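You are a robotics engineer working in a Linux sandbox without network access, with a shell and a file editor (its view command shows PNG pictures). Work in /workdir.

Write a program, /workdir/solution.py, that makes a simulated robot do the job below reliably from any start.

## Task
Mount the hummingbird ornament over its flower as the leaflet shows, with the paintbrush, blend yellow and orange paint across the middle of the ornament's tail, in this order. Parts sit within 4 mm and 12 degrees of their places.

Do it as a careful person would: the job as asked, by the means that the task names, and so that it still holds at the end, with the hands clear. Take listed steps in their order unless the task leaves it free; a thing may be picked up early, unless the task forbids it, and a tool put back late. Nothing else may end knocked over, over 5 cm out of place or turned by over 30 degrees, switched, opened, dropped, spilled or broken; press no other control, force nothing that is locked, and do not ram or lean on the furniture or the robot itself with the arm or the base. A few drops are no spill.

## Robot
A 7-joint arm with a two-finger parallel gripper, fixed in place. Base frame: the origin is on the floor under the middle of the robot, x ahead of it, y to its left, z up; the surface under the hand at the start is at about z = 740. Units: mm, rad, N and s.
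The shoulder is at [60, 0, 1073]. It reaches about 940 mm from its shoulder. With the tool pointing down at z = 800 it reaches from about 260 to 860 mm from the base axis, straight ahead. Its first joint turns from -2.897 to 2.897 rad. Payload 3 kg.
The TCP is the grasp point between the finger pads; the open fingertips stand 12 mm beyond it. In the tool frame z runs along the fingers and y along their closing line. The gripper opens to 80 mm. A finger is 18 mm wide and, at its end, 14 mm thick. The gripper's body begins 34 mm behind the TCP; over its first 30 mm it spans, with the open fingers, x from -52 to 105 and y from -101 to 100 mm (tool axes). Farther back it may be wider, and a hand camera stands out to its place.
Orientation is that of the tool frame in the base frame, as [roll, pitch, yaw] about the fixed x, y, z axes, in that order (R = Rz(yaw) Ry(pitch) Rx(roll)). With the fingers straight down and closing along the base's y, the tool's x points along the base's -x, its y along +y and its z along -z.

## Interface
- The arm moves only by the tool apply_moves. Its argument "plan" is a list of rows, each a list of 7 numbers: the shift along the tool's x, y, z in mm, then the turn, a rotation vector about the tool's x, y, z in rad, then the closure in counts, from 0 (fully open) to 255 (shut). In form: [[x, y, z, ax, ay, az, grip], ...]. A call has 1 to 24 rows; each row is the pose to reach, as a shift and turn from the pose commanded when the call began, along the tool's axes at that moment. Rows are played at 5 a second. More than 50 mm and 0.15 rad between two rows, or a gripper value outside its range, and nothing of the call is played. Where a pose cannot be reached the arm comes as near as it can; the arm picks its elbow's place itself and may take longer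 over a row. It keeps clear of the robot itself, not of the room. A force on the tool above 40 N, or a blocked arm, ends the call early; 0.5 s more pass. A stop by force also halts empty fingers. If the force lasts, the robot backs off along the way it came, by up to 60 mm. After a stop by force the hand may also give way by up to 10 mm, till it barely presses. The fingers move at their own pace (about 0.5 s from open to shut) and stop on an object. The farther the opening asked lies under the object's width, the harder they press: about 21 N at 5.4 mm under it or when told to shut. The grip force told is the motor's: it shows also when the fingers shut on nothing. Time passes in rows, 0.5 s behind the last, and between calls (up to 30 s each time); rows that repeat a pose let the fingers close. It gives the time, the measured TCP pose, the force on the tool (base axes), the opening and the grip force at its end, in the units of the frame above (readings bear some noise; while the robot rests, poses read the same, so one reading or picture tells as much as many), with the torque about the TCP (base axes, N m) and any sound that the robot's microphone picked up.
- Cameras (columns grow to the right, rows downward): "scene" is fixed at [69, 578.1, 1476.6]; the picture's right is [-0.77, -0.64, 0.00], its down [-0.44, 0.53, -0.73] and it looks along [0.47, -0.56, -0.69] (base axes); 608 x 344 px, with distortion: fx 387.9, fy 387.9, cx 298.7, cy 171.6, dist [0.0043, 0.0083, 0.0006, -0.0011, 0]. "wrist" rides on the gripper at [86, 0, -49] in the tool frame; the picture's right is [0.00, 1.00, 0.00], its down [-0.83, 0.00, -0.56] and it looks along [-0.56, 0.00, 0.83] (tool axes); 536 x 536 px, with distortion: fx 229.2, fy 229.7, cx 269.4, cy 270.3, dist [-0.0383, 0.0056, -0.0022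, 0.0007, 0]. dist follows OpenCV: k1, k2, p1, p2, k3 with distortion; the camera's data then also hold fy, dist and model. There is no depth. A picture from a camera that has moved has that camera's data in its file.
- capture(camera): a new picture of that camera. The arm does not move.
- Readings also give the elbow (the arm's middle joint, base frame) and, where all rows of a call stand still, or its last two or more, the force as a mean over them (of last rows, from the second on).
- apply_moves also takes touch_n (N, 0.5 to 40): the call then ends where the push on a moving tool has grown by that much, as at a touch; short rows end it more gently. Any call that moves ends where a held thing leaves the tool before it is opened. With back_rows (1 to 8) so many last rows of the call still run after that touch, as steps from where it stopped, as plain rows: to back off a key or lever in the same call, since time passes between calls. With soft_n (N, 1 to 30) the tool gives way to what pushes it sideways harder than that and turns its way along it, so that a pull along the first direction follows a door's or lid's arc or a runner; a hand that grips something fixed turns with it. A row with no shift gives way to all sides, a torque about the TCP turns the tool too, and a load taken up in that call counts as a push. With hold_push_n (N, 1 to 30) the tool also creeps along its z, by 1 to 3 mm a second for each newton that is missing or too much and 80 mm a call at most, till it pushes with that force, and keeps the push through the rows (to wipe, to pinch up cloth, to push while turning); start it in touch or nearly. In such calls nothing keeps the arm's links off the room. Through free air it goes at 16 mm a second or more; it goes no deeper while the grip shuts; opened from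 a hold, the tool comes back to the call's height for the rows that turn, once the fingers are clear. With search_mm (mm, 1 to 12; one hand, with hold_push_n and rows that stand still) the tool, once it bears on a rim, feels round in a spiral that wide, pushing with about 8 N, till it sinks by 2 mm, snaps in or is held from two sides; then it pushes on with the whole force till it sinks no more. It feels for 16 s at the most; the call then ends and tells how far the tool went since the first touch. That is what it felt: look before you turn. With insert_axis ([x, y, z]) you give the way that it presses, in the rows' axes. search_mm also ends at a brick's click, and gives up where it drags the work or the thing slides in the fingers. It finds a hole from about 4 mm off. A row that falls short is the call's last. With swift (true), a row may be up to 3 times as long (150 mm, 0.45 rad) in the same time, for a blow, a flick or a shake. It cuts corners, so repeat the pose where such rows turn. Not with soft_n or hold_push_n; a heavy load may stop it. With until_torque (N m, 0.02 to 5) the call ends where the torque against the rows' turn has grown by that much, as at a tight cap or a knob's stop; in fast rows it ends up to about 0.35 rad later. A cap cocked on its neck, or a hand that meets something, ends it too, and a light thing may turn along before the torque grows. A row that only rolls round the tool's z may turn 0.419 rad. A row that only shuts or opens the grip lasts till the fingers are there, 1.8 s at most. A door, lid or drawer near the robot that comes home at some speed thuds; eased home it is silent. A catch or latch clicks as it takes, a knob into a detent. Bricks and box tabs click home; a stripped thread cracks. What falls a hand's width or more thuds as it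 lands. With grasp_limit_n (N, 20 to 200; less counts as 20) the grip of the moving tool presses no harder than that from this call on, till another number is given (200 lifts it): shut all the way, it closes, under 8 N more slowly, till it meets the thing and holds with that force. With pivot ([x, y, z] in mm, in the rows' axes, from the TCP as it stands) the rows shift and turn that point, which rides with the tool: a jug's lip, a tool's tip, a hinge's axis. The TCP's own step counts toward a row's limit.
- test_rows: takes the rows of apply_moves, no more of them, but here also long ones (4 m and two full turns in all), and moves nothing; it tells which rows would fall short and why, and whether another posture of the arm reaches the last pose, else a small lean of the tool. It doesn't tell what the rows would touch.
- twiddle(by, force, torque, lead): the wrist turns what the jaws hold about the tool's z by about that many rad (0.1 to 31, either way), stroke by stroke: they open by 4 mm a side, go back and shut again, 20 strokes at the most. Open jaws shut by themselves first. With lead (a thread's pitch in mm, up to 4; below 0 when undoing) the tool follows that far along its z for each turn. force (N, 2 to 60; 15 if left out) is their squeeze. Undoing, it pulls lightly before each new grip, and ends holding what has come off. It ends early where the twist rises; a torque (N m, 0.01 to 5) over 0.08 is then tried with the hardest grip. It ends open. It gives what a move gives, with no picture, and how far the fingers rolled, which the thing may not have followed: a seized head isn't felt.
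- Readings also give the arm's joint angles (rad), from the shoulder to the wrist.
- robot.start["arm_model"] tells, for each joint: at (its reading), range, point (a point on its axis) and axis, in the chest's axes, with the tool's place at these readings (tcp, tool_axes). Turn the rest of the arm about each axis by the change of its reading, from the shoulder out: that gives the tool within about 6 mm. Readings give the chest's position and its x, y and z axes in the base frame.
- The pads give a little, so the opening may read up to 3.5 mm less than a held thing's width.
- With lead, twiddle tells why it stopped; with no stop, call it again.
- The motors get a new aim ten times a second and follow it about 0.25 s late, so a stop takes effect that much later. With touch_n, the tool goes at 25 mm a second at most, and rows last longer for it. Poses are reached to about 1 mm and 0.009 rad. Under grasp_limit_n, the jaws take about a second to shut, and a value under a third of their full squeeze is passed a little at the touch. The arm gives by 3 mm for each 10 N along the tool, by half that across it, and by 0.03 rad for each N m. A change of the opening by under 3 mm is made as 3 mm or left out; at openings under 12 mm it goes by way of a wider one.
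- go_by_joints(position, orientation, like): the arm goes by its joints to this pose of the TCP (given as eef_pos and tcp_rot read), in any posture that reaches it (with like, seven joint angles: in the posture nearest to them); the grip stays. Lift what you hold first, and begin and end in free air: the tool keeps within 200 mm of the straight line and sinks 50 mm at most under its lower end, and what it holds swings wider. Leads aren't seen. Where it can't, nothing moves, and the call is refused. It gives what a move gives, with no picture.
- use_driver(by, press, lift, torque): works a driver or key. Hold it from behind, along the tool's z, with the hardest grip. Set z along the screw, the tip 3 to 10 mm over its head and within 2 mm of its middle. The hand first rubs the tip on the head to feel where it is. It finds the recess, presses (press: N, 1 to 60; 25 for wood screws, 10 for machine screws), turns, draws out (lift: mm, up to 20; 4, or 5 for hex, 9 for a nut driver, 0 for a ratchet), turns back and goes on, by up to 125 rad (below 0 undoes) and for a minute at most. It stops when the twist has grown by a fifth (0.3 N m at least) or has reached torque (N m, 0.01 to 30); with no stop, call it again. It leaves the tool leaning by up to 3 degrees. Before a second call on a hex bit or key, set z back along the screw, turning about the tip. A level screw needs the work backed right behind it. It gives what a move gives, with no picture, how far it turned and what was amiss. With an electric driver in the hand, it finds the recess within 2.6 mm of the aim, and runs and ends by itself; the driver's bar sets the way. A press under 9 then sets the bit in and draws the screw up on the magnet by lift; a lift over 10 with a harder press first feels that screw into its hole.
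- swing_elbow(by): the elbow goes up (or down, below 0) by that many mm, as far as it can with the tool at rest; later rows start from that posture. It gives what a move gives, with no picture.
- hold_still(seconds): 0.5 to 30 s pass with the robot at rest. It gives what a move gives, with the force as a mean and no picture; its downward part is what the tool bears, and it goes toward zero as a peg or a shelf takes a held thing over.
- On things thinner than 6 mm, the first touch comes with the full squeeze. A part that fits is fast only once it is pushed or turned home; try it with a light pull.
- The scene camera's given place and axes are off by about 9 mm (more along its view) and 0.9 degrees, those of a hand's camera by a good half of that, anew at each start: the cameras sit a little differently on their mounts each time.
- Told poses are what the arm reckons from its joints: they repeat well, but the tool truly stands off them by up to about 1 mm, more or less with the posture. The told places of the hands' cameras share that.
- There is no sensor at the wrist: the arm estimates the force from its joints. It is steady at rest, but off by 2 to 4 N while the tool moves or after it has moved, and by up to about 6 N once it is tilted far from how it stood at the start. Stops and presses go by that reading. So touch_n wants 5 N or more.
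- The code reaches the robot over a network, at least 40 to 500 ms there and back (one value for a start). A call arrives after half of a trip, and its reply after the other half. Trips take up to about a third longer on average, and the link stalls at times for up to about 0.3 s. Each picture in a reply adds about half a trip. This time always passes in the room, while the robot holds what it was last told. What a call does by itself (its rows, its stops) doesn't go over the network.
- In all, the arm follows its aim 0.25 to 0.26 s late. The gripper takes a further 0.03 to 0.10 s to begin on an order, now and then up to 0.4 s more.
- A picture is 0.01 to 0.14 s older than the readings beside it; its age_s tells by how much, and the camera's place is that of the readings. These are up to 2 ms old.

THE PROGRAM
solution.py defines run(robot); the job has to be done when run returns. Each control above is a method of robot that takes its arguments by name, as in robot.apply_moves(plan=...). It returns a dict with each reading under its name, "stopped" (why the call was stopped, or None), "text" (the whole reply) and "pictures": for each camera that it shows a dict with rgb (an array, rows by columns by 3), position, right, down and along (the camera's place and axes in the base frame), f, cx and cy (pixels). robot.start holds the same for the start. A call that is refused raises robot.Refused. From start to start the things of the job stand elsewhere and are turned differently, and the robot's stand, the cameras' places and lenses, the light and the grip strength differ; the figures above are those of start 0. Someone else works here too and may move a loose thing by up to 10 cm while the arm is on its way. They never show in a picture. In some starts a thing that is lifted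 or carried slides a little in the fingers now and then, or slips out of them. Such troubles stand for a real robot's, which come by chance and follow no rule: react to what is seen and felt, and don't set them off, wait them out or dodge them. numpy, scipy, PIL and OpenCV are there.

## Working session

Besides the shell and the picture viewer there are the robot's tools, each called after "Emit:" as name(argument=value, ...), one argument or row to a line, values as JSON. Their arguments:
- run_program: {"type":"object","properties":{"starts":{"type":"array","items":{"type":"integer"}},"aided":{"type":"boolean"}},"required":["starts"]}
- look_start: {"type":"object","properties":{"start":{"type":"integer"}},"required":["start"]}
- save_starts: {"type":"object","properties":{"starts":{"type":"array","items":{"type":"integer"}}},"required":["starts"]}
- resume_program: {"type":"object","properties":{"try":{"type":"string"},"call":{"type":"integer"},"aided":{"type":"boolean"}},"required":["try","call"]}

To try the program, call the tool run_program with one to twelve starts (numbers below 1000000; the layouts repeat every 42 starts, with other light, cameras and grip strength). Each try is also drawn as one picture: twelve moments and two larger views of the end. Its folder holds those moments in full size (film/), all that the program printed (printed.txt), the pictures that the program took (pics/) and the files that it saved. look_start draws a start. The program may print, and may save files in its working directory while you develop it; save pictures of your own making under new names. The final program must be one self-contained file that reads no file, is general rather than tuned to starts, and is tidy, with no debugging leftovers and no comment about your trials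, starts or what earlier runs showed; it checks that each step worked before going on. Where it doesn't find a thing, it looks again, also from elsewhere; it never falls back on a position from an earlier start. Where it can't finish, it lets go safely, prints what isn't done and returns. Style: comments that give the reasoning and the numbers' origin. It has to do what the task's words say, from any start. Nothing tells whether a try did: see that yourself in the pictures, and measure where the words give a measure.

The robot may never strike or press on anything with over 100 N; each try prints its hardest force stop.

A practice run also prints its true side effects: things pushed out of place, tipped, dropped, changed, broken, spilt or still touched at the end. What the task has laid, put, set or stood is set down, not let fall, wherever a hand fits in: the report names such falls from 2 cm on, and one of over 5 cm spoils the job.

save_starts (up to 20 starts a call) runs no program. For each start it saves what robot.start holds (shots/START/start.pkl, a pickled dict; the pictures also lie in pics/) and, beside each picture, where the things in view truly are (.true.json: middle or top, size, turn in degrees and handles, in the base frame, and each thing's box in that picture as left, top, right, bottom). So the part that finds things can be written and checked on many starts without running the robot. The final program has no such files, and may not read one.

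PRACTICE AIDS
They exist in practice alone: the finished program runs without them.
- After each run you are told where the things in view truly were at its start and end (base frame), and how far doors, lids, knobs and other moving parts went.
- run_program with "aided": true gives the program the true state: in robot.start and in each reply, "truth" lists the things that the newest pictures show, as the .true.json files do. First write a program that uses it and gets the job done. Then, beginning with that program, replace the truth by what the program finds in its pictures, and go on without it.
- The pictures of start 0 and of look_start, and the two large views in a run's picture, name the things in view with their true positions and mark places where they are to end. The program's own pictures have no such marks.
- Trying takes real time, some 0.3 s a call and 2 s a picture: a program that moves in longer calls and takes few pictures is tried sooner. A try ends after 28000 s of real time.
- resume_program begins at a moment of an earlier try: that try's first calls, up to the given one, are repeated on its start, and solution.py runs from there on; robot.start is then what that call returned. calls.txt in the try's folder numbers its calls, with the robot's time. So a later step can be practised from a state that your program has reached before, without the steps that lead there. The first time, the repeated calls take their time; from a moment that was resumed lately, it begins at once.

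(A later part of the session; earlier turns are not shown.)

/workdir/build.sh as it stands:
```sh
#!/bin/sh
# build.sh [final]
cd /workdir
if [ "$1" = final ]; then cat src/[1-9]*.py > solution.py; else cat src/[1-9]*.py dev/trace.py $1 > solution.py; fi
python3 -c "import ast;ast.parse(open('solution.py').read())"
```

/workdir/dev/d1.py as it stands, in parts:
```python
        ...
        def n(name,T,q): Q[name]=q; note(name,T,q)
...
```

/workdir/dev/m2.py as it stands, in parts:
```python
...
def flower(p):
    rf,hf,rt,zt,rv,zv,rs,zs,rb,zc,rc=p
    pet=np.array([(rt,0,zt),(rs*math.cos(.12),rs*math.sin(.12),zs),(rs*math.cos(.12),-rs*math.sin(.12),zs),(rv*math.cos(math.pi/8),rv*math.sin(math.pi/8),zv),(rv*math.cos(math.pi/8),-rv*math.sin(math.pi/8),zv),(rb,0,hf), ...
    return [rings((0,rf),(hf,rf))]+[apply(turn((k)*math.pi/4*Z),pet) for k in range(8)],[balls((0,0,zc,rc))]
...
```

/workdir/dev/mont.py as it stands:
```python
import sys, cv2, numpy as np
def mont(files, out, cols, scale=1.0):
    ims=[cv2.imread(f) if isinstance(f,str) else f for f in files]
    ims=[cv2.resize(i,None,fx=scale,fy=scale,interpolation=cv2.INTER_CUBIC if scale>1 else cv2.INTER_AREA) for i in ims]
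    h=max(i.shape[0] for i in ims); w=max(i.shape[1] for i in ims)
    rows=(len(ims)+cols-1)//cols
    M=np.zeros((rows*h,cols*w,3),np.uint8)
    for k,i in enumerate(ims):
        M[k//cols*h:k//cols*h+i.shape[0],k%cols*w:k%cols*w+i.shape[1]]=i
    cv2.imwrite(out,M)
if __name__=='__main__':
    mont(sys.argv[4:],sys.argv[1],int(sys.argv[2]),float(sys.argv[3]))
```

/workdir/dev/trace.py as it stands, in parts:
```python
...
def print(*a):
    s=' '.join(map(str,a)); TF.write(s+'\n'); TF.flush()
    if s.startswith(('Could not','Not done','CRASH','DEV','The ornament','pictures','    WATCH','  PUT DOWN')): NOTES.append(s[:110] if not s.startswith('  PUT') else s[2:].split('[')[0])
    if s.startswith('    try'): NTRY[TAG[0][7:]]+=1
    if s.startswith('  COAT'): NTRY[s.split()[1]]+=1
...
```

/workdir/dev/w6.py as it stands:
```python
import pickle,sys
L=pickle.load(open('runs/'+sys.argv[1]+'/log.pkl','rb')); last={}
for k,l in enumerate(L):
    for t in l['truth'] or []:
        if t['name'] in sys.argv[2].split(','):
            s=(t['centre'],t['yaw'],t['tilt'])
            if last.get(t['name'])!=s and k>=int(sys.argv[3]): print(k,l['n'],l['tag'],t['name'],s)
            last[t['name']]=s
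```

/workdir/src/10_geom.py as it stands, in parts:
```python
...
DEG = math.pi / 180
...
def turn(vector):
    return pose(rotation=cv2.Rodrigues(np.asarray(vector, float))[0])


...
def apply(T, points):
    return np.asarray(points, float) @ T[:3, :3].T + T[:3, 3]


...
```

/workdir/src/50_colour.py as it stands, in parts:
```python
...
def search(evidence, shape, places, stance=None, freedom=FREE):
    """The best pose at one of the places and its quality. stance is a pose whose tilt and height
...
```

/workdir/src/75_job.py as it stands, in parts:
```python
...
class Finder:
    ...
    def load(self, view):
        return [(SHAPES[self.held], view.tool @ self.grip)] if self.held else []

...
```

Emit:
run_program(
  starts=[450,454,455,457,461,427,421,422],
  aided=true,
)

```text
start 450: the program ran to its end; ended at 728 s after 316 calls; force stops 0; side effects: none; picture: runs/036_start450/film.png
truly, at the start (base frame, mm): slate plinth middle [642.0, 135.0, 750.0], turned -5.0 degrees; oak post middle [634.0, 304.0, 789.0], turned -101.0 degrees; flower stem middle [624.0, 255.0, 778.0], turned -101.0 degrees; clay leaf middle [469.0, 427.0, 746.0], turned -55.0 degrees; clay leaf middle [509.0, 182.0, 746.0], turned -23.0 degrees; clay flower middle [401.0, 275.0, 755.0], turned 86.0 degrees; hummingbird ornament middle [797.0, 398.0, 758.0], turned 14.0 degrees; paintbrush middle [661.0, 18.0, 748.0], turned 17.0 degrees; drying block middle [639.0, 329.0, 749.0], turned -101.0 degrees
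truly, at the end (base frame, mm): slate plinth middle [642.0, 135.0, 750.0], turned -5.0 degrees; oak post middle [608.0, 144.0, 789.0], turned -95.0 degrees; clay leaf middle [671.0, 103.0, 778.0], turned -95.0 degrees; clay leaf middle [693.0, 123.0, 766.0], turned -4.0 degrees; clay flower middle [673.0, 123.0, 815.0], turned -5.0 degrees; hummingbird ornament middle [616.0, 145.0, 849.0], turned -5.0 degrees; paintbrush middle [668.0, 0.0, 749.0], turned 18.0 degrees; paint dish middle [576.0, -51.0, 745.0], turned -24.0 degrees; drying block middle [639.0, 329.0, 749.0], turned -101.0 degrees; leaflet middle [908.0, 61.0, 873.0], turned -94.0 degrees; brush rest middle [620.0, -180.0, 750.0], turned 0.0 degrees
PUT DOWN brush #212  | PUT DOWN brush #277  | Could not put the brush back: the brush cannot be put back as it is held. | PUT DOWN brush #296  | The ornament is mounted and its tail painted. | pictures 110 real 1513 robot 728.0 {'post': 1, 'stem': 3, 'lower leaf': 1, 'upper leaf': 1, 'flower': 2, 'bird': 1, 'yellow': 1, 'orange': 1} FINAL flow 1.6 t1 orna 0.7 t0 l2 2.1 t5

start 454: the program ran to its end; ended at 620 s after 286 calls; force stops 0; side effects: none; picture: runs/036_start454/film.png
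truly, at the start (base frame, mm): slate plinth middle [618.0, 160.0, 750.0], turned -5.0 degrees; oak post middle [573.0, 325.0, 789.0], turned -87.0 degrees; flower stem middle [576.0, 275.0, 778.0], turned -87.0 degrees; clay leaf middle [377.0, 408.0, 746.0], turned -131.0 degrees; clay leaf middle [602.0, 514.0, 746.0], turned 21.0 degrees; clay flower middle [672.0, 63.0, 755.0], turned -30.0 degrees; hummingbird ornament middle [401.0, 260.0, 758.0], turned 53.0 degrees; paintbrush middle [399.0, 64.0, 745.0], turned -168.0 degrees
truly, at the end (base frame, mm): slate plinth middle [618.0, 160.0, 750.0], turned -5.0 degrees; oak post middle [584.0, 168.0, 789.0], turned -95.0 degrees; clay leaf middle [670.0, 147.0, 766.0], turned -5.0 degrees; clay leaf middle [647.0, 128.0, 778.0], turned -95.0 degrees; clay flower middle [648.0, 146.0, 815.0], turned 85.0 degrees; hummingbird ornament middle [592.0, 170.0, 849.0], turned -5.0 degrees; paintbrush middle [398.0, 65.0, 745.0], turned -168.0 degrees; paint dish middle [541.0, -43.0, 745.0], turned -5.0 degrees; leaflet middle [845.0, 197.0, 873.0], turned -84.0 degrees; drying block middle [572.0, 351.0, 749.0], turned -87.0 degrees; brush rest middle [570.0, -180.0, 750.0], turned 0.0 degrees
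PUT DOWN brush #264  | The ornament is mounted and its tail painted. | pictures 100 real 1386 robot 619.8 {'post': 3, 'stem': 1, 'lower leaf': 1, 'upper leaf': 1, 'flower': 2, 'bird': 1, 'yellow': 1, 'orange': 1} FINAL flow 3.3 t3 orna 0.7 t0 l2 2.1 t7

start 455: the program ran to its end; ended at 646 s after 283 calls; force stops 0; side effects: none; picture: runs/036_start455/film.png
truly, at the start (base frame, mm): slate plinth middle [624.0, -6.0, 750.0], turned -105.0 degrees; oak post middle [677.0, 201.0, 789.0], turned -64.0 degrees; flower stem middle [699.0, 156.0, 778.0], turned -64.0 degrees; clay leaf middle [496.0, 359.0, 746.0], turned 132.0 degrees; clay leaf middle [530.0, 139.0, 746.0], turned 16.0 degrees; clay flower middle [487.0, -144.0, 755.0], turned 84.0 degrees; hummingbird ornament middle [432.0, 8.0, 758.0], turned -93.0 degrees; paintbrush middle [533.0, -255.0, 745.0], turned -15.0 degrees; paint dish middle [601.0, -197.0, 745.0], turned 5.0 degrees; brush rest middle [570.0, -330.0, 750.0], turned 0.0 degrees; leaflet middle [862.0, -21.0, 873.0], turned -93.0 degrees
truly, at the end (base frame, mm): slate plinth middle [624.0, -6.0, 750.0], turned -105.0 degrees; oak post middle [638.0, 26.0, 789.0], turned 165.0 degrees; clay leaf middle [587.0, -29.0, 778.0], turned 165.0 degrees; clay leaf middle [602.0, -54.0, 766.0], turned -106.0 degrees; clay flower middle [608.0, -33.0, 815.0], turned 75.0 degrees; hummingbird ornament middle [638.0, 18.0, 849.0], turned -105.0 degrees; paintbrush middle [533.0, -254.0, 745.0], turned -16.0 degrees; paint dish middle [599.0, -191.0, 745.0], turned 4.0 degrees; leaflet middle [862.0, -21.0, 873.0], turned -93.0 degrees; drying block middle [666.0, 223.0, 749.0], turned -64.0 degrees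; brush rest middle [570.0, -330.0, 750.0], turned 0.0 degrees
    WATCH moved upper leaf 58 | Could not mount the upper leaf: the upper leaf is not where it was. |     WATCH moved upper leaf 39 | PUT DOWN brush #262  | The ornament is mounted and its tail painted. | pictures 98 real 1402 robot 645.8 {'post': 1, 'stem': 2, 'lower leaf': 1, 'upper leaf': 1, 'flower': 1, 'bird': 1, 'yellow': 1, 'orange': 2} FINAL flow 0.9 t0 orna 0.4 t0 l2 2.5 t5

start 457: the program ran to its end; ended at 609 s after 279 calls; force stops 0; side effects: none; picture: runs/036_start457/film.png
truly, at the start (base frame, mm): slate plinth middle [491.0, 2.0, 750.0], turned 96.0 degrees; oak post middle [624.0, 181.0, 789.0], turned -89.0 degrees; flower stem middle [625.0, 131.0, 778.0], turned -89.0 degrees; clay leaf middle [741.0, 389.0, 746.0], turned 99.0 degrees; clay leaf middle [542.0, 395.0, 746.0], turned 66.0 degrees; clay flower middle [491.0, 295.0, 755.0], turned -105.0 degrees; hummingbird ornament middle [433.0, 192.0, 758.0], turned 101.0 degrees; paintbrush middle [590.0, -191.0, 752.0], turned 67.0 degrees; drying block middle [624.0, 206.0, 749.0], turned -89.0 degrees
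truly, at the end (base frame, mm): slate plinth middle [491.0, 2.0, 750.0], turned 96.0 degrees; oak post middle [490.0, -33.0, 789.0], turned -84.0 degrees; clay leaf middle [493.0, 54.0, 766.0], turned 96.0 degrees; clay leaf middle [517.0, 35.0, 778.0], turned 6.0 degrees; clay flower middle [496.0, 33.0, 815.0], turned -84.0 degrees; hummingbird ornament middle [487.0, -26.0, 849.0], turned 96.0 degrees; paintbrush middle [590.0, -190.0, 752.0], turned 67.0 degrees; paint dish middle [574.0, -185.0, 745.0], turned 29.0 degrees; drying block middle [623.0, 208.0, 749.0], turned -90.0 degrees
PUT DOWN brush #258  | The ornament is mounted and its tail painted. | pictures 99 real 1324 robot 609.0 {'post': 1, 'stem': 1, 'lower leaf': 1, 'upper leaf': 1, 'flower': 2, 'bird': 1, 'yellow': 1, 'orange': 2} FINAL flow 0.7 t0 orna 0.4 t0 l2 2.2 t5

start 461: the program ran to its end; ended at 681 s after 286 calls; force stops 0; side effects: none; picture: runs/036_start461/film.png
truly, at the start (base frame, mm): slate plinth middle [569.0, 12.0, 750.0], turned 180.0 degrees; oak post middle [634.0, 322.0, 789.0], turned -114.0 degrees; flower stem middle [614.0, 277.0, 778.0], turned -114.0 degrees; clay leaf middle [537.0, 196.0, 746.0], turned -69.0 degrees; clay leaf middle [717.0, -4.0, 746.0], turned -119.0 degrees; clay flower middle [453.0, 148.0, 755.0], turned 143.0 degrees; hummingbird ornament middle [729.0, 353.0, 758.0], turned -127.0 degrees; paintbrush middle [733.0, -326.0, 749.0], turned -30.0 degrees; paint dish middle [512.0, -163.0, 745.0], turned -11.0 degrees; brush rest middle [691.0, -270.0, 750.0], turned 25.0 degrees
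truly, at the end (base frame, mm): slate plinth middle [569.0, 12.0, 750.0], turned 180.0 degrees; oak post middle [604.0, 7.0, 789.0], turned 180.0 degrees; clay leaf middle [538.0, 42.0, 778.0], turned 90.0 degrees; clay leaf middle [517.0, 20.0, 766.0], turned 180.0 degrees; clay flower middle [538.0, 21.0, 815.0], turned 90.0 degrees; hummingbird ornament middle [596.0, 5.0, 849.0], turned 180.0 degrees; paintbrush middle [732.0, -325.0, 749.0], turned -30.0 degrees; paint dish middle [508.0, -158.0, 745.0], turned -10.0 degrees; leaflet middle [905.0, -11.0, 873.0], turned -86.0 degrees; brush rest middle [691.0, -270.0, 750.0], turned 24.0 degrees
Could not mount the post: the arm was stopped on its way. | PUT DOWN brush #266  | The ornament is mounted and its tail painted. | pictures 104 real 1448 robot 680.7 {'post': 1, 'stem': 1, 'lower leaf': 3, 'upper leaf': 1, 'flower': 1, 'bird': 2, 'yellow': 1, 'orange': 2} FINAL flow 1.0 t0 orna 0.0 t0 l2 2.5 t5

start 427: the program ran to its end; ended at 637 s after 287 calls; force stops 0; side effects: none; picture: runs/036_start427/film.png
truly, at the start (base frame, mm): slate plinth middle [657.0, 83.0, 750.0], turned 82.0 degrees; oak post middle [738.0, 325.0, 789.0], turned -76.0 degrees; flower stem middle [750.0, 276.0, 778.0], turned -76.0 degrees; clay leaf middle [454.0, 453.0, 746.0], turned -43.0 degrees; clay leaf middle [628.0, 268.0, 746.0], turned 128.0 degrees; clay flower middle [431.0, 160.0, 755.0], turned -85.0 degrees; hummingbird ornament middle [711.0, 456.0, 773.0], turned 29.0 degrees; paintbrush middle [522.0, 67.0, 745.0], turned 76.0 degrees; drying block middle [732.0, 349.0, 749.0], turned -76.0 degrees
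truly, at the end (base frame, mm): slate plinth middle [657.0, 83.0, 750.0], turned 82.0 degrees; oak post middle [647.0, 49.0, 789.0], turned -98.0 degrees; clay leaf middle [691.0, 110.0, 778.0], turned -7.0 degrees; clay leaf middle [672.0, 133.0, 766.0], turned 83.0 degrees; clay flower middle [672.0, 112.0, 815.0], turned 173.0 degrees; hummingbird ornament middle [646.0, 57.0, 849.0], turned 82.0 degrees; paintbrush middle [516.0, 48.0, 745.0], turned 76.0 degrees; paint dish middle [648.0, -103.0, 744.0], turned -9.0 degrees; leaflet middle [879.0, 0.0, 873.0], turned -79.0 degrees; drying block middle [746.0, 335.0, 749.0], turned -81.0 degrees; brush rest middle [620.0, -230.0, 750.0], turned 0.0 degrees
PUT DOWN brush #203  | PUT DOWN brush #266  | The ornament is mounted and its tail painted. | pictures 103 real 1353 robot 637.3 {'post': 1, 'stem': 1, 'lower leaf': 1, 'upper leaf': 1, 'flower': 1, 'bird': 1, 'yellow': 1, 'orange': 1} FINAL flow 2.8 t3 orna 0.4 t0 l2 2.5 t7

start 421: the program ran to its end; ended at 639 s after 276 calls; force stops 0; side effects: none; picture: runs/036_start421/film.png
truly, at the start (base frame, mm): slate plinth middle [508.0, 260.0, 750.0], turned -38.0 degrees; oak post middle [537.0, 600.0, 789.0], turned -42.0 degrees; flower stem middle [574.0, 566.0, 778.0], turned -42.0 degrees; clay leaf middle [513.0, 478.0, 746.0], turned -165.0 degrees; clay leaf middle [551.0, 411.0, 746.0], turned 18.0 degrees; clay flower middle [321.0, 254.0, 755.0], turned 140.0 degrees; hummingbird ornament middle [323.0, 662.0, 758.0], turned 178.0 degrees; paintbrush middle [725.0, 204.0, 754.0], turned 174.0 degrees; drying block middle [518.0, 617.0, 749.0], turned -42.0 degrees; paint dish middle [748.0, 253.0, 745.0],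 turned 42.0 degrees
truly, at the end (base frame, mm): slate plinth middle [508.0, 260.0, 750.0], turned -38.0 degrees; oak post middle [484.0, 285.0, 789.0], turned 142.0 degrees; clay leaf middle [514.0, 218.0, 778.0], turned -128.0 degrees; clay leaf middle [544.0, 222.0, 766.0], turned -37.0 degrees; clay flower middle [527.0, 234.0, 815.0], turned 56.0 degrees; hummingbird ornament middle [492.0, 283.0, 849.0], turned -38.0 degrees; paintbrush middle [725.0, 200.0, 745.0], turned 166.0 degrees; paint dish middle [752.0, 263.0, 745.0], turned 41.0 degrees
PUT DOWN brush #257  | The ornament is mounted and its tail painted. | pictures 96 real 1410 robot 639.0 {'post': 1, 'stem': 1, 'lower leaf': 1, 'upper leaf': 1, 'flower': 2, 'bird': 1, 'yellow': 1, 'orange': 2} FINAL flow 0.8 t0 orna 1.3 t0 l2 2.1 t5

start 422: the program ran to its end; ended at 801 s after 349 calls; force stops 1, the hardest at 52 N; side effects: none; picture: runs/036_start422/film.png
truly, at the start (base frame, mm): slate plinth middle [519.0, 230.0, 750.0], turned 19.0 degrees; oak post middle [640.0, 395.0, 789.0], turned -90.0 degrees; flower stem middle [640.0, 345.0, 778.0], turned -90.0 degrees; clay leaf middle [545.0, 355.0, 746.0], turned -73.0 degrees; clay leaf middle [463.0, 393.0, 746.0], turned -136.0 degrees; clay flower middle [676.0, 252.0, 755.0], turned -122.0 degrees; hummingbird ornament middle [779.0, 468.0, 758.0], turned 154.0 degrees; paintbrush middle [502.0, -34.0, 753.0], turned 93.0 degrees; paint dish middle [510.0, 17.0, 745.0], turned -30.0 degrees; brush rest middle [570.0, -130.0, 750.0], turned 0.0 degrees
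truly, at the end (base frame, mm): slate plinth middle [519.0, 230.0, 750.0], turned 19.0 degrees; oak post middle [485.0, 223.0, 789.0], turned -71.0 degrees; clay leaf middle [571.0, 240.0, 766.0], turned 19.0 degrees; clay leaf middle [559.0, 213.0, 778.0], turned -71.0 degrees; clay flower middle [552.0, 232.0, 815.0], turned -70.0 degrees; hummingbird ornament middle [491.0, 227.0, 849.0], turned 19.0 degrees; paintbrush middle [502.0, -33.0, 753.0], turned 93.0 degrees; paint dish middle [505.0, 19.0, 745.0], turned -29.0 degrees; leaflet middle [849.0, 154.0, 873.0], turned -94.0 degrees; drying block middle [705.0, 444.0, 749.0], turned -70.0 degrees
Could not mount the stem: the fingers did not close on the stem. |     WATCH moved block 70 | Could not mount the stem: the stem is not where it was. |     WATCH moved stem 9 |     WATCH moved stem 5 |     WATCH moved lower leaf 58 | Could not mount the lower leaf: the lower leaf is not where it was. |     WATCH moved lower leaf 24 | PUT DOWN bird #212  | PUT DOWN brush #329  | The ornament is mounted and its tail painted. | pictures 117 real 1679 robot 800.5 {'post': 1, 'stem': 7, 'lower leaf': 1, 'upper leaf': 1, 'flower': 1, 'bird': 1, 'yellow': 1, 'orange': 2} FINAL flow 1.2 t0 orna 0.9 t0 l2 2.3 t5
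```

```bash
cd /workdir; python3 dev/q3.py $(ls runs | grep ^036 | tr '\n' , | sed 's/,$//') 1 | cut -c1-60; cp dev/a.png dev/b.png; grep -A44 "found stem" runs/036_start422/trace.txt | head -48 | cut -c1-170; grep -B3 -A3 "Could not" runs/036_start461/trace.txt | cut -c1-160
```

```text
t421 77 hue [51, 47, 48, 48, 48, 50, 46] Y [11, 13, 14, 14, 
t421 94 hue [54, 55, 56, 56, 57, 55, 56] Y [22, 19, 25, 18, 
t422 98 hue [48, 48, 47, 47, 46, 45, 37] Y [12, 12, 14, 13, 
t422 115 hue [60, 57, 60, 58, 54, 59, 49] Y [54, 42, 49, 38,
t427 87 hue [45, 44, 44, 44, 43, 43, -104] Y [13, 11, 12, 12
t427 101 hue [56, 53, 55, 52, 52, 54, 48] Y [40, 36, 35, 34,
t450 90 hue [47, 46, 45, 46, 46, 43, 40] Y [11, 10, 11, 11, 
t450 108 hue [61, 61, 59, 60, 61, 62, 56] Y [43, 44, 43, 39,
t454 84 hue [48, 46, 44, 45, 44, 45, 42] Y [12, 12, 11, 12, 
t454 98 hue [60, 60, 61, 59, 55, 60, 48] Y [46, 41, 37, 41, 
t455 79 hue [47, 45, 44, 46, 47, 44, 45] Y [12, 12, 15, 14, 
t455 96 hue [57, 57, 57, 60, 55, 62, 49] Y [26, 25, 29, 26, 
t457 80 hue [47, 46, 45, 46, 45, 44, 38] Y [12, 12, 13, 13, 
t457 97 hue [59, 57, 60, 58, 57, 58, 55] Y [59, 46, 54, 44, 
t461 85 hue [48, 46, 45, 46, 48, 44, 45] Y [12, 12, 12, 12, 
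t461 102 hue [61, 59, 58, 60, 56, 60, 51] Y [37, 33, 21, 35,
found stem p23 [641.0, 346.0, 778.0] tilt 0 truth d[1.2, 0.5, 0.0] yaw-90.0 tilt0 z[744.0, 812.0]
  take stem #56 at [0.0, 0.0, 46.0] z [0.0, -0.17, -0.98] y [1.0, 0.0, 0.0]
    #62 1 {'grasp_limit_n': 25.0} -> z790.4 gap11.7 F[-1.2, 0.6, 0.0] stopped in row 1: the force on the tool passed its limit at 52 N (the 
Could not mount the stem: the fingers did not close on the stem.
    WATCH moved block 70
found stem p27 [723.0, 402.0, 762.0] tilt 90 truth d[-10.0, 23.2, -16.1] yaw-70.0 tilt13 z[744.0, 813.0]
  take stem #70 at [16.7, 0.0, 19.0] z [-0.98, 0.0, 0.17] y [0.0, -1.0, 0.0]
Could not mount the stem: the stem is not where it was.
    WATCH moved stem 9
    WATCH moved stem 5
found stem p30 [734.0, 380.0, 778.0] tilt 13 truth d[1.0, 0.9, 0.3] yaw-70.0 tilt13 z[744.0, 813.0]
  take stem #80 at [0.0, 0.0, 46.0] z [0.0, 0.17, -0.98] y [-1.0, 0.0, 0.0]
    #86 1 {'grasp_limit_n': 25.0} -> z790.8 gap8.1 F[-1.5, 0.7, 3.1] 
  insert stem #87 [(0.0, 0)]
    grip p33 q0.92 [0.1, 0.5] -0.4 truth d[0.2, -0.4, -0.5] yaw109.0 tilt1 z[805.0, 873.0]
    grip p34 q1.00 [-0.4, -0.9] 1.4 truth d[0.4, 0.2, 0.2] yaw110.0 tilt1 z[777.0, 845.0]
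    grip p35 q1.00 [0.0, -0.1] 0.1 truth d[0.8, 0.2, 1.1] yaw109.0 tilt0 z[771.0, 839.0]
    try #96 [0.0, 0.0, 0.0] rim -0.1
    grip p36 q0.98 [-0.1, 0.1] -0.2 truth d[0.2, -0.2, 0.1] yaw109.0 tilt1 z[761.0, 830.0]
    grip p37 q1.00 [-0.1, -0.0] -0.1 truth d[0.6, -0.4, 0.8] yaw109.0 tilt1 z[771.0, 839.0]
    try #101 [0.4, 0.1, 0.3] rim -0.4
    grip p38 q0.97 [0.1, 0.1] 0.1 truth d[1.0, -0.7, 0.4] yaw110.0 tilt0 z[762.0, 830.0]
    try #104 [-0.4, -0.1, 0.3] rim -0.4
    grip p39 q0.97 [0.0, -0.0] 0.0 truth d[0.9, -0.5, 0.8] yaw109.0 tilt1 z[762.0, 830.0]
    try #107 [1.2, 0.4, 0.3] rim -0.0
    grip p40 q0.98 [-0.0, -0.0] -0.0 truth d[1.1, 0.1, 0.8] yaw109.0 tilt0 z[762.0, 830.0]
    try #110 [0.7, -0.6, 0.3] rim 0.2
    grip p41 q0.97 [-0.0, 0.0] -0.1 truth d[0.6, -0.3, 0.1] yaw110.0 tilt0 z[762.0, 830.0]
    try #113 [0.1, 0.9, 0.3] rim -0.2
    grip p42 q0.98 [-0.0, -0.0] -0.1 truth d[1.1, 0.1, 0.7] yaw109.0 tilt0 z[762.0, 830.0]
    grip p43 q0.98 [-0.1, 0.0] -0.2 truth d[0.5, 0.2, 0.5] yaw109.0 tilt0 z[771.0, 839.0]
    try #117 [-0.2, -0.9, 0.3] IN
    home at 0.7 F0.8
    sight stem p44 1.04 [0.06, -0.14, -0.63] [-0.3, -1.7, -2.6] truth d[-0.3, -0.2, -0.8] yaw109.0 tilt0 z[744.0, 812.0]
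      off 1.1 3.1
found lower leaf p46 [546.0, 356.0, 746.0] tilt 0 truth d[0.6, 1.1, 0.5] yaw-73.0 tilt0 z[740.0, 753.0]
  take lower leaf #126 at [0.0, 0.0, 13.5] z [0.0, 0.0, -1.0] y [0.0, -1.0, 0.0]
    WATCH moved lower leaf 58
Could not mount the lower leaf: the lower leaf is not where it was.
    WATCH moved lower leaf 24
found lower leaf p49 [628.0, 346.0, 746.0] tilt 0 truth d[1.2, 1.3, 0.5] yaw-68.0 tilt0 z[740.0, 753.0]
  take lower leaf #134 at [0.0, 0.0, 13.5] z [0.0, 0.0, -1.0] y [0.0, -1.0, 0.0]
    #140 1 {'grasp_limit_n': 25.0} -> z753.7 gap15.6 F[-1.8, 0.2, 3.3] 
  insert lower leaf #141 [(np.float64(0.8), 9)]
    grip p52 q0.95 [-0.7, 0.1] 0.0 truth d[-0.6, -0.7, -0.2] yaw19.0 tilt1 z[856.0, 869.0]
    sight stem p52 1.02 [0.01, -0.0, 0.0] [0.0, -0.2, -0.2] 
    grip p53 q0.96 [-0.2, 0.2] -0.2 truth d[-0.9, -1.1, -0.2] yaw19.0 tilt1 z[829.0, 843.0]
    sight stem p53 0.04 [0.01, -0.0, 0.0] [0.0, -0.2, -0.2] 
    #38 1 {'grasp_limit_n': 25.0} -> z812.2 gap13.9 F[0.4, -0.3, 1.0] 
  insert post #39 [(0.0, 0)]
    #40 17 {} -> z910.0 gap0.0 F[0.4, -0.9, -0.2] stopped in row 5: the held thing left the tool; the commanded pose is 
Could not mount the post: the arm was stopped on its way.
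found post p18 [632.0, 325.0, 789.0] tilt 2 truth d[0.2, 3.6, 0.2] yaw-114.0 tilt2 z[744.0, 834.0]
  take post #45 at [0.0, 0.0, 68.0] z [0.17, 0.0, -0.98] y [0.0, -1.0, 0.0]
    #51 1 {'grasp_limit_n': 25.0} -> z812.2 gap13.9 F[-0.5, 1.9, 0.9] 
```

View /workdir/dev/b.png

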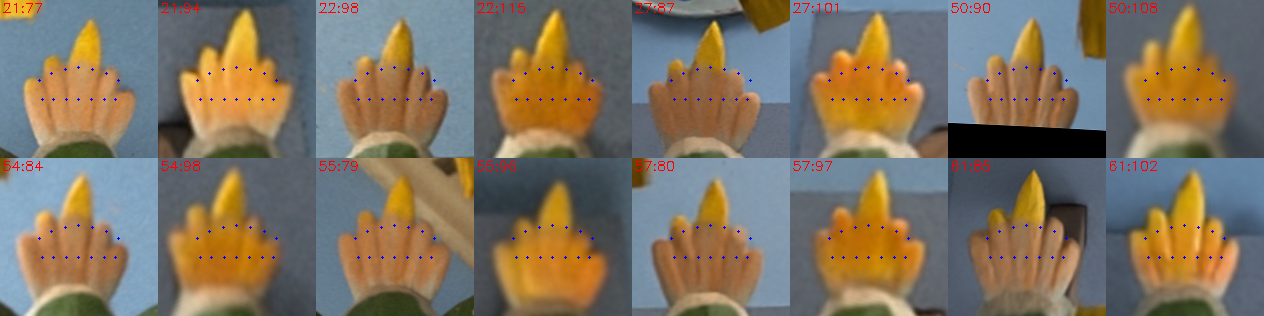

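```bash
cd /workdir && python3 dev/v3.py 036_start422 23,24,25,26,27,28 268 0.75 3; python3 dev/w6.py 036_start422 "drying block,flower stem" 20 2>&1 | head -12 | cut -c1-200; sed -n 55,68p runs/036_start422/calls.txt
```

```text
26 68 find stem flower stem ([733.0, 379.0, 778.0], -70.0, 13)
26 68 find stem drying block ([705.0, 445.0, 749.0], -70.0, 0)
33 90 insert stem flower stem ([542.0, 266.0, 839.0], 109.0, 1)
33 90 insert stem drying block ([705.0, 444.0, 749.0], -70.0, 0)
34 92 insert stem flower stem ([553.0, 232.0, 811.0], 110.0, 1)
35 94 insert stem flower stem ([550.0, 232.0, 805.0], 109.0, 0)
36 97 insert stem flower stem ([552.0, 233.0, 796.0], 109.0, 1)
37 99 insert stem flower stem ([552.0, 233.0, 805.0], 109.0, 1)
38 102 insert stem flower stem ([551.0, 233.0, 796.0], 110.0, 0)
39 105 insert stem flower stem ([551.0, 233.0, 796.0], 109.0, 1)
40 108 insert stem flower stem ([551.0, 233.0, 796.0], 109.0, 0)
41 111 insert stem flower stem ([552.0, 232.0, 796.0], 110.0, 0)
55 124.8 s apply_moves
56 124.9 s capture
57 130.0 s apply_moves
58 134.1 s apply_moves
59 134.2 s capture
60 138.3 s apply_moves
61 138.4 s capture
62 139.7 s apply_moves
63 140.8 s apply_moves
64 143.6 s apply_moves
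65 145.3 s hold_still
66 147.3 s apply_moves
67 152.8 s apply_moves
68 153.0 s capture
```

View /workdir/dev/a.png

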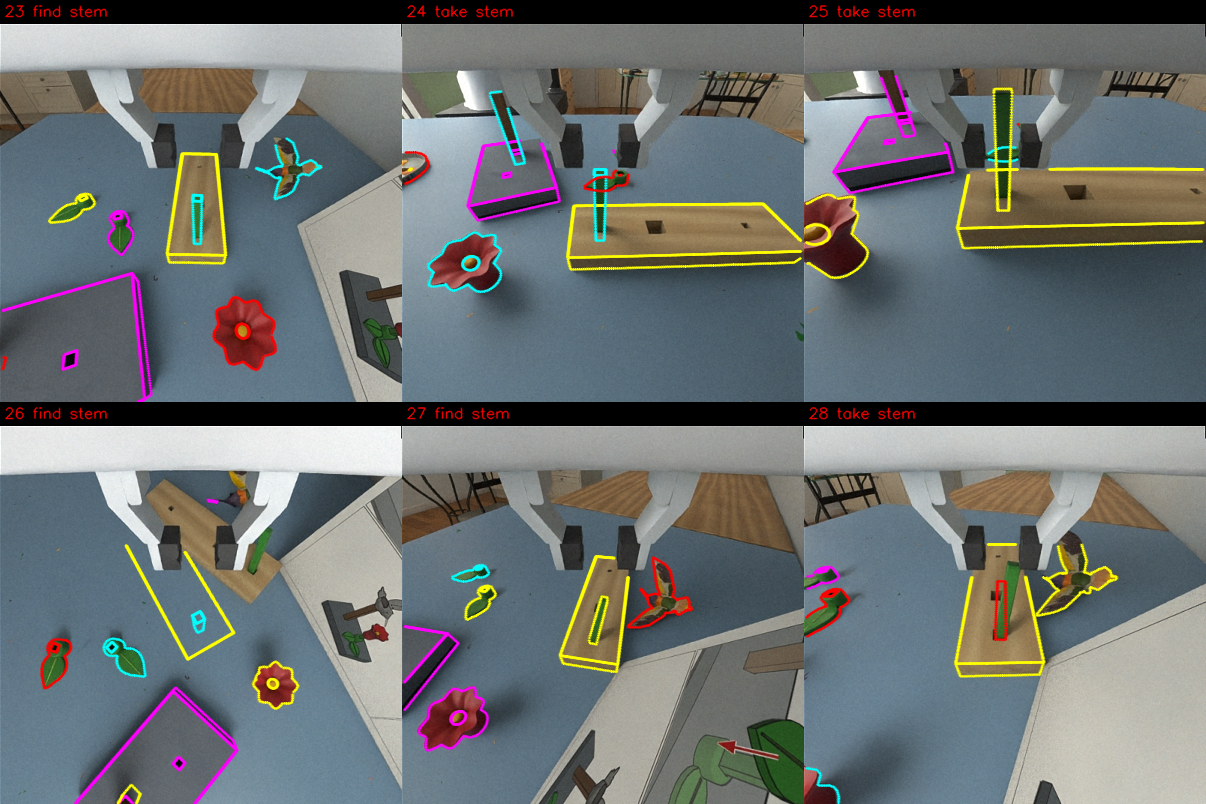

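```bash
cd /workdir && cat > dev/x7.py <<'E'
exec(open('/workdir/dev/ld.py').read())
for run in sys.argv[1:]:
    try: L=pickle.load(open(run+'/log.pkl','rb'))
    except Exception: continue
    t={}; last=None; out=[]
    for k,l in enumerate(L):
        t.update({x['name']:x for x in l['truth'] or []})
        if not('flower' in l['mounted'] or l['tag']=='confirm flower') or not any(x['name']=='clay flower' for x in l['truth'] or []): continue
        P=t['slate plinth']; R=turn(-P['yaw']*DEG*Z); b=t['clay flower']
        d=apply(R,np.array(b['centre'])-P['centre'])+(0,0,10)-(31,-8,75)
        cur=(d[:2].round(1).tolist(),b['tilt'])
        if last is None or cur[1]!=last[1]: out.append(f"p{k} {l['tag'][:9]} {cur}")
        last=cur
    tr=open(run+'/trace.txt').read()
    m=re.search(r'insert flower.*?straightened (.*?)\n.*?sight flower p\d+ (.*?) truth',tr,re.S)
    g=re.findall(r'take flower #\d+ at (.*)',tr)
    print(run[5:],' | '.join(out),'  ',m and m.group(2),g[-1] if g else '')
E
python3 dev/x7.py runs/03[2346]_* | cut -c1-215
```

```text
032_start420 p61 confirm f ([0.3, 0.1], 0)    0.89 [-0.15, 0.24, 0.11] [0.4, -0.3, -0.1] [0.0, 0.0, 27.0] z [0.16, -0.07, -0.98] y [-0.38, -0.92, 0.0]
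032_start423 p63 confirm f ([0.1, -0.4], 0)    0.98 [0.33, -0.58, -0.2] [0.4, 0.5, -0.0] [0.0, 0.0, 27.0] z [0.13, -0.32, -0.94] y [-0.92, -0.38, 0.0]
032_start425 p58 confirm f ([-0.9, 0.6], 0)    0.85 [-0.44, -0.22, 0.94] [0.4, -0.4, -0.2] [0.0, 0.0, 27.0] z [-0.32, -0.13, -0.94] y [0.38, -0.92, 0.0]
032_start426 p58 confirm f ([-0.1, 0.7], 1) | p66 confirm b ([0.4, -0.6], 0)    0.95 [0.36, 0.14, 0.25] [-1.4, -0.3, -0.2] [0.0, 0.0, 27.0] z [0.07, -0.16, -0.98] y [-0.92, -0.38, 0.0]
032_start428 p66 confirm f ([-1.5, -0.9], 0) | p74 confirm b ([-1.5, -0.9], 1)    0.98 [-1.46, -0.21, 0.4] [1.0, -0.2, 0.8] [0.0, 0.0, 27.0] z [-0.07, 0.16, -0.98] y [0.92, 0.38, 0.0]
032_start430 p68 confirm f ([1.3, 0.5], 1) | p76 confirm b ([1.5, -0.4], 0) | p92 paint yel ([1.1, -3.6], 3)    0.91 [0.84, 0.12, 0.09] [-1.2, 0.3, 0.1] [0.0, 0.0, 27.0] z [-0.16, 0.07, -0.98] y [0.38, 0.92, 0.0]
032_start49 p53 confirm f ([-0.6, 0.2], 0)    0.99 [0.09, -0.33, 0.14] [0.0, 0.7, 0.5] [0.0, 0.0, 27.0] z [-0.32, -0.13, -0.94] y [-0.38, 0.92, 0.0]
032_start95 p53 confirm f ([-0.6, -0.6], 1) | p80 paint ora ([-0.6, -0.6], 0)    0.85 [-0.57, -0.16, -0.25] [-0.0, 0.2, -0.4] [0.0, 0.0, 27.0] z [0.0, 0.0, -1.0] y [0.38, 0.92, 0.0]
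033_start432 p60 confirm f ([-0.6, 0.3], 0)    0.94 [-0.22, 0.14, -0.27] [0.4, -0.2, 0.2] [0.0, 0.0, 27.0] z [0.16, -0.07, -0.98] y [-0.38, -0.92, 0.0]
033_start433 p60 confirm f ([-0.0, -0.8], 0)    0.92 [0.61, -0.26, -0.14] [-0.0, -1.0, 0.5] [0.0, 0.0, 27.0] z [-0.16, -0.07, -0.98] y [-0.38, 0.92, 0.0]
033_start435 p55 confirm f ([-0.0, -0.8], 0)    0.96 [-0.49, -0.55, 0.34] [0.5, 0.5, -0.8] [0.0, 0.0, 27.0] z [0.16, 0.07, -0.98] y [0.38, -0.92, 0.0]
033_start436 p50 confirm f ([0.4, -0.2], 0)    0.95 [-0.19, -1.01, 0.56] [-0.4, 0.2, 0.0] [0.0, 0.0, 27.0] z [-0.16, -0.07, -0.98] y [-0.38, 0.92, 0.0]
033_start439 p56 confirm f ([-0.6, 0.1], 2) | p65 insert bi ([-0.6, 0.1], 1) | p68 insert bi ([-0.4, -0.9], 0)    0.88 [-0.59, 0.08, 0.37] [-1.3, -0.9, 0.2] [0.0, 0.0, 27.0] z [0.07, -0.16, -0.98] y [0.92, 0.38, 0.0
033_start440 p53 confirm f ([-0.7, -0.2], 0)    0.90 [-0.68, -0.26, 0.61] [0.5, 0.7, -0.3] [0.0, 0.0, 27.0] z [0.0, 0.0, -1.0] y [0.38, 0.92, 0.0]
033_start441 p54 confirm f ([0.0, -1.0], 1) | p86 paint ora ([0.0, -1.0], 0)    0.96 [0.31, -0.34, 0.01] [0.1, -0.6, -0.3] [0.0, 0.0, 27.0] z [0.07, 0.16, -0.98] y [0.92, -0.38, 0.0]
033_start442 p56 confirm f ([0.9, -0.4], 0)    0.89 [-0.14, -0.78, 0.41] [-0.0, 0.1, -0.2] [0.0, 0.0, 27.0] z [0.16, -0.07, -0.98] y [-0.38, -0.92, 0.0]
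034_start428 p62 confirm f ([-0.4, -0.0], 0)    0.88 [0.33, -0.06, -0.31] [0.3, -0.3, 0.4] [0.0, 0.0, 27.0] z [0.07, -0.16, -0.98] y [0.92, 0.38, 0.0]
034_start438 p73 confirm f ([1.3, -0.2], 0)    0.96 [0.58, 0.07, 0.28] [1.3, 0.3, 0.6] [0.0, 0.0, 27.0] z [-0.16, -0.07, -0.98] y [-0.38, 0.92, 0.0]
034_start442 p55 confirm f ([0.2, 0.8], 0)    0.93 [0.3, 0.1, 0.32] [-0.2, 0.4, 0.3] [0.0, 0.0, 27.0] z [-0.07, 0.16, -0.98] y [0.92, 0.38, 0.0]
034_start443 p76 confirm f ([0.1, -1.1], 1) | p100 paint yel ([0.1, -1.1], 0)    0.93 [0.06, -0.56, -0.21] [1.3, 0.5, 1.0] [0.0, 0.0, 27.0] z [0.07, -0.16, -0.98] y [0.92, 0.38, 0.0]
034_start445 p56 confirm f ([0.1, -0.8], 0)    0.88 [0.2, -0.44, 0.36] [0.5, -0.9, 0.4] [0.0, 0.0, 27.0] z [0.13, 0.32, -0.94] y [-0.92, 0.38, 0.0]
034_start446 p53 confirm f ([-0.5, 1.3], 1) | p61 insert bi ([-0.5, 1.3], 0)    0.95 [0.07, 1.18, 0.37] [-1.1, -0.9, -0.0] [0.0, 0.0, 27.0] z [0.32, -0.13, -0.94] y [-0.38, -0.92, 0.0]
034_start448 p62 confirm f ([0.9, 0.4], 0)    0.95 [0.11, 0.96, 0.47] [-0.2, -0.4, -0.1] [0.0, 0.0, 27.0] z [-0.32, -0.13, -0.94] y [-0.38, 0.92, 0.0]
034_start449 p72 confirm f ([0.2, -0.5], 0)    0.87 [0.22, -0.26, 0.43] [-0.1, -0.4, -0.3] [0.0, 0.0, 27.0] z [0.16, -0.07, -0.98] y [-0.38, -0.92, 0.0]
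036_start421 p55 confirm f ([-0.0, -0.8], 0)    0.84 [-0.47, -0.48, 0.21] [0.5, -0.0, 3.7] [0.0, 0.0, 27.0] z [0.32, -0.13, -0.94] y [0.38, 0.92, 0.0]
036_start422 p71 confirm f ([0.9, -0.9], 1) | p99 paint yel ([0.9, -0.9], 0)    0.93 [0.33, 0.03, 0.42] [0.6, 1.1, -0.4] [0.0, 0.0, 27.0] z [-0.07, 0.16, -0.98] y [-0.92, -0.38, 0.0]
036_start427 p60 confirm f ([0.7, -1.7], 1) | p68 confirm b ([-0.3, -1.8], 2) | p92 paint ora ([-0.2, -2.8], 3)    0.86 [0.92, -1.08, 0.64] [1.4, 0.3, -0.0] [0.0, 0.0, 27.0] z [0.32, -0.13, -0.94] y [0.38, 0.92, 0.0
036_start450 p63 confirm f ([0.7, 1.7], 1)    0.83 [0.25, 0.46, 0.27] [-0.9, 0.1, 0.0] [0.0, 0.0, 27.0] z [0.32, 0.13, -0.94] y [-0.38, 0.92, 0.0]
036_start454 p61 confirm f ([0.7, 1.7], 2) | p69 confirm b ([0.7, 1.7], 1) | p85 paint yel ([0.0, -2.3], 3)    0.90 [0.47, 0.35, -0.09] [-2.1, 0.1, 0.0] [0.0, 0.0, 27.0] z [0.0, -0.0, -1.0] y [0.92, 0.38, 0.0]
036_start455 p57 confirm f ([0.2, -0.2], 0)    0.94 [0.19, 0.34, -0.59] [0.1, -0.3, 0.2] [0.0, 0.0, 27.0] z [-0.16, 0.07, -0.98] y [0.38, 0.92, 0.0]
036_start457 p57 confirm f ([-0.6, 0.8], 1) | p65 confirm b ([-0.6, 0.8], 0)    0.92 [0.27, 0.31, 0.59] [-1.5, -1.2, -0.1] [0.0, 0.0, 27.0] z [-0.16, 0.07, -0.98] y [0.38, 0.92, 0.0]
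036_start461 p59 confirm f ([0.0, -1.0], 0)    0.82 [0.13, -0.52, -0.25] [0.1, -0.2, 0.2] [0.0, 0.0, 27.0] z [-0.32, 0.13, -0.94] y [-0.38, -0.92, 0.0]
```

```bash
cd /workdir && ls src; ./build.sh final; awk 'length>116{print FILENAME":"FNR": "length}' src/*.py; python3 -m pyflakes solution.py 2>&1 | head; python3 - <<'E'
import ast,re,collections
s=open('solution.py').read(); t=ast.parse(s)
names=set()
for n in ast.walk(t):
    if isinstance(n,(ast.FunctionDef,ast.ClassDef)): names.add(n.name)
    if isinstance(n,ast.Name) and isinstance(n.ctx,ast.Store): names.add(n.id)
    if isinstance(n,ast.Attribute) and isinstance(n.ctx,ast.Store): names.add(n.attr)
used=collections.Counter()
for n in ast.walk(t):
    if isinstance(n,ast.Name) and isinstance(n.ctx,ast.Load): used[n.id]+=1
    if isinstance(n,ast.Attribute) and isinstance(n.ctx,ast.Load): used[n.attr]+=1
print('unused',[n for n in names if not used[n]])
for f in ast.walk(t):
    if isinstance(f,ast.FunctionDef):
        st={n.id for n in ast.walk(f) if isinstance(n,ast.Name) and isinstance(n.ctx,ast.Store)}|{a.arg for a in f.args.args}
        ld={n.id for n in ast.walk(f) if isinstance(n,ast.Name) and isinstance(n.ctx,ast.Load)}
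        if st-ld-{'_','self'}: print(f.name,st-ld-{'_','self'})
E
wc solution.py; head -5 solution.py
```

```text
10_geom.py
20_room.py
30_vision.py
40_shapes.py
45_stances.py
50_colour.py
55_held.py
60_arm.py
70_scene.py
72_grasps.py
75_job.py
80_mount.py
85_paint.py
90_run.py
src/30_vision.py:164: 117
src/40_shapes.py:155: 118
src/40_shapes.py:177: 124
src/55_held.py:84: 121
src/55_held.py:85: 120
src/70_scene.py:69: 117
src/72_grasps.py:33: 121
src/75_job.py:220: 122
src/75_job.py:293: 122
src/80_mount.py:23: 118
src/80_mount.py:43: 118
src/85_paint.py:160: 123
src/85_paint.py:222: 120
src/85_paint.py:224: 121
src/85_paint.py:226: 121
python3.13: No module named pyflakes
unused ['run', 'on_plane', '_']
slides {'T'}
  2537  16869 131892 solution.py
import collections
import functools
import itertools
import math
```

```bash
cd /workdir && grep -n "rays\|on_plane" src/*.py | cut -c1-100; awk 'length>110{print FILENAME":"FNR":"$0}' src/*.py
```

```text
src/30_vision.py:59:    def rays(self, pixels):
src/30_vision.py:64:    def on_plane(self, pixels, z):
src/30_vision.py:65:        rays, origin = self.rays(pixels), self.camera[:3, 3]
src/30_vision.py:66:        return origin + rays * ((z - origin[2]) / np.minimum(rays[:, 2], -1e-3))
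src/30_vision.py:82:                                                         np.float32(100 * square(0, 0, FIELD, FIELD, 0)[:, :2]))
src/30_vision.py:164:    return np.vstack([np.empty((0, 3))] + [r[0] for r in rims]), np.vstack([np.empty((0, 2))] + [r[1] for r in rims])
src/30_vision.py:259:        return [(T @ twist(x[6:12]), view.told @ twist(x) @ twist(x[12 + 6 * k:])) for k, view in enumerate(views)]
src/40_shapes.py:127:    (x, side * y, z) for side in (1, -1) for x, y, z in [(22.1, 2.7, 30.8), (17.5, 7.2, 30.8), (9.2, 3.8, 15)]])
src/40_shapes.py:155:     ("warm", np.array([(-22, -4, 34), (-22, 5, 34), (-28, 0, 36), (-33, 2, 38), (0, 0, 4), (0, 0, 9)], float), 0.3)],
src/40_shapes.py:177:    [grid(x, np.linspace(-2.5, 2.5, 5), z) for x, z in [(40.2, 4.2), (75.9, 2.5), (BRUSH_TIP[0], 0)]],     # ferrule and tip
src/50_colour.py:203:    for radius, tilt, azimuths in [(450, 10 * DEG, range(-90, 91, 30)), (760, 25 * DEG, range(-100, 101, 20))]:
src/50_colour.py:206:            if all(evidence.at("table", apply(place, patch + side * Y)).mean() > 0.25 for side in (-130, 130)):
src/55_held.py:68:            [self.misses(self.pads @ turn(angle * Y) @ local, shifts @ self.pads[:3, :3].T) for angle in angles])
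src/55_held.py:84:            oddness = np.sum((np.r_[change[:3, 3], rotvec(change)] / spread) ** 2) + (0 if start is None else SLIDE_COST)
src/55_held.py:85:            options.append((self.misses(found, (0, 0, 0))[0] + oddness - self.support_weight * support, found, support))
src/60_arm.py:63:        if found is not None and np.linalg.norm(found[1] - self.reading["elbow"]) > 70 and room(self.pose) > 15:
src/70_scene.py:69:                return max(found, search(evidence, shape, places, shift(z=TABLE + 20)), key=lambda option: option[1])
src/70_scene.py:85:                      for place in blobs(evidence, shape, self.middle("plinth"), 100, TABLE + z, self.on_table, 1)]
src/70_scene.py:136:                if quality > GOOD + 0.1 and np.linalg.norm(apply(found, shape.middle) - self.middle(name)) > 18:
src/72_grasps.py:33:            found.append(Grasp(tool, width, opening, cost + depth_cost * (depth - depths[0]) + 0.2 * max(0, 1.5 - room)))
src/72_grasps.py:112:            skewed = grasp._replace(opening=24, cost=MOVING_ONLY + grasp.cost + abs(angle) / 20, skew=angle * DEG)
src/72_grasps.py:114:            if all(box_distance(HAND_BOXES + finger_boxes(24), points + back * Z) > 1 for back in (0, 15, 30)):
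src/75_job.py:127:                T, quality = max((T, quality), scene.seek(name, views, near, 200), key=lambda option: option[1])
src/75_job.py:143:        ends = sorted([T, T @ end_over_end(POST_LENGTH)], key=lambda E: E[:3, 2] @ (unit(T[:3, 3] - SHOULDER) - Z))
src/75_job.py:204:        options = [(cost + self.distrust(T @ entry(grasp)), grasp) for cost, grasp in options if cost < math.inf]
src/75_job.py:220:            if other in self.scene.poses and other not in self.scene.mounted + [name] and self.grasp_options(name, other):
src/75_job.py:293:        arm.play(through(view.tool, [(goal @ shift(z=-30), 8), (goal @ shift(z=-4), 3), (goal, 1)]), view.tool, touch_n=8)
src/75_job.py:312:        top = next((h for h in range(int(guided) + 20, 100, 10) if room(shift(z=h) @ start) > 10), guided + 20)
src/80_mount.py:10:TRIES = sorted(grid(np.arange(-3, 4) * 0.8, np.arange(-2, 3) * 0.8, 0), key=lambda p: math.hypot(p[0], 1.4 * p[1]))
src/80_mount.py:19:        return T if seat.holder == "plinth" else pose(T[:3, 3], (self.seat_pose(seat.holder) @ seat.place)[:3, :3])
src/80_mount.py:23:        return self.scene.poses[name] if name == "plinth" else self.true_place(SEATS[name].holder) @ SEATS[name].place
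src/80_mount.py:37:            if T[2, 2] > 0.1 or clearance(shift(z=seat.travel + HOVER + 10) @ T, grasp.width, points) < margin + 2:
src/80_mount.py:43:            ways.append(min(((pose_cost(shift(z=early) @ T, grasp, points, margin) + blind + 0.05 * early, way, early)
src/80_mount.py:69:        fits = [fit(views, SHAPES[name], T, spread, T if about is None else about, hiding, (4, 3, 2, 2), start)
src/80_mount.py:98:            T, support = self.sight(holder, [view], scene.poses[holder], (0.3, 0.3, 0, 0.008, 0.008, 0.02), [])
src/80_mount.py:107:        self.go(max((pose(side * aside) @ high for side in (35, -35)), key=lambda T: min(room(T), 30) - strain(T)))
src/80_mount.py:160:                sight = apply(origin, arm.mount.told[:3, 3]) - self.seat_pose(name, seat.travel + HOVER)[:3, 3]
src/80_mount.py:162:                offsets = [offset for offset in apply(turn(heading(sight) * Z), TRIES) + rise * sight / sight[2]
src/80_mount.py:198:        aside = max(0.0, math.hypot(*off[:2]) - {"flower": 2.0, "upper leaf": 1.2, "bird": -0.6}.get(name, 0.0))
src/80_mount.py:203:        local = apply(inverse(self.arm.pose @ self.arm.mount.told) @ self.seat_pose(name), SHAPES[name].middle)
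src/80_mount.py:209:        starts = [*(2 * np.eye(6)[:3]), (3, 0, 0, 0, 0.05, 0), (0, 3, 0, -0.05, 0, 0)]      # shifted, or leaning
src/80_mount.py:257:        if name in self.lost_at and np.linalg.norm((self.lost_at[name] - self.seat_pose(name)[:3, 3])[:2]) < 5:
src/85_paint.py:52:    return cost + 1.5 * abs(across) + 3 * abs(setup.attitude[:3, 2] @ setup.face[:3, 1]) + 10 * (abs(across) > 0.7)
src/85_paint.py:106:            if (all(clearance(T @ shift(y=y), self.arm.gap, points, (HANDLE, self.grip)) > 4 for y in (0, -8, 8))
src/85_paint.py:160:        views = [self.look_at(apply(self.seat_pose("bird"), (-15, 0, 36)), 130, *angles) for angles in [(10, 0), (45, 90)]]
src/85_paint.py:222:        for (x, y, yaw), z in itertools.product([(0, 0, 0), (0, -8, 0), (0, 8, 0), (0, -20, 0), (0, 20, 0), (-20, 0, 0),
src/85_paint.py:224:            cost, T = math.hypot(x, y, yaw) / 8 + z / 5, shift(z=z) @ self.brush_home @ shift(x, y) @ turn(yaw * DEG * Z)
src/85_paint.py:226:                best = min(best, (cost + pose_cost(T @ grasp.tool, grasp, points, 0.5), T), key=lambda option: option[0])
```

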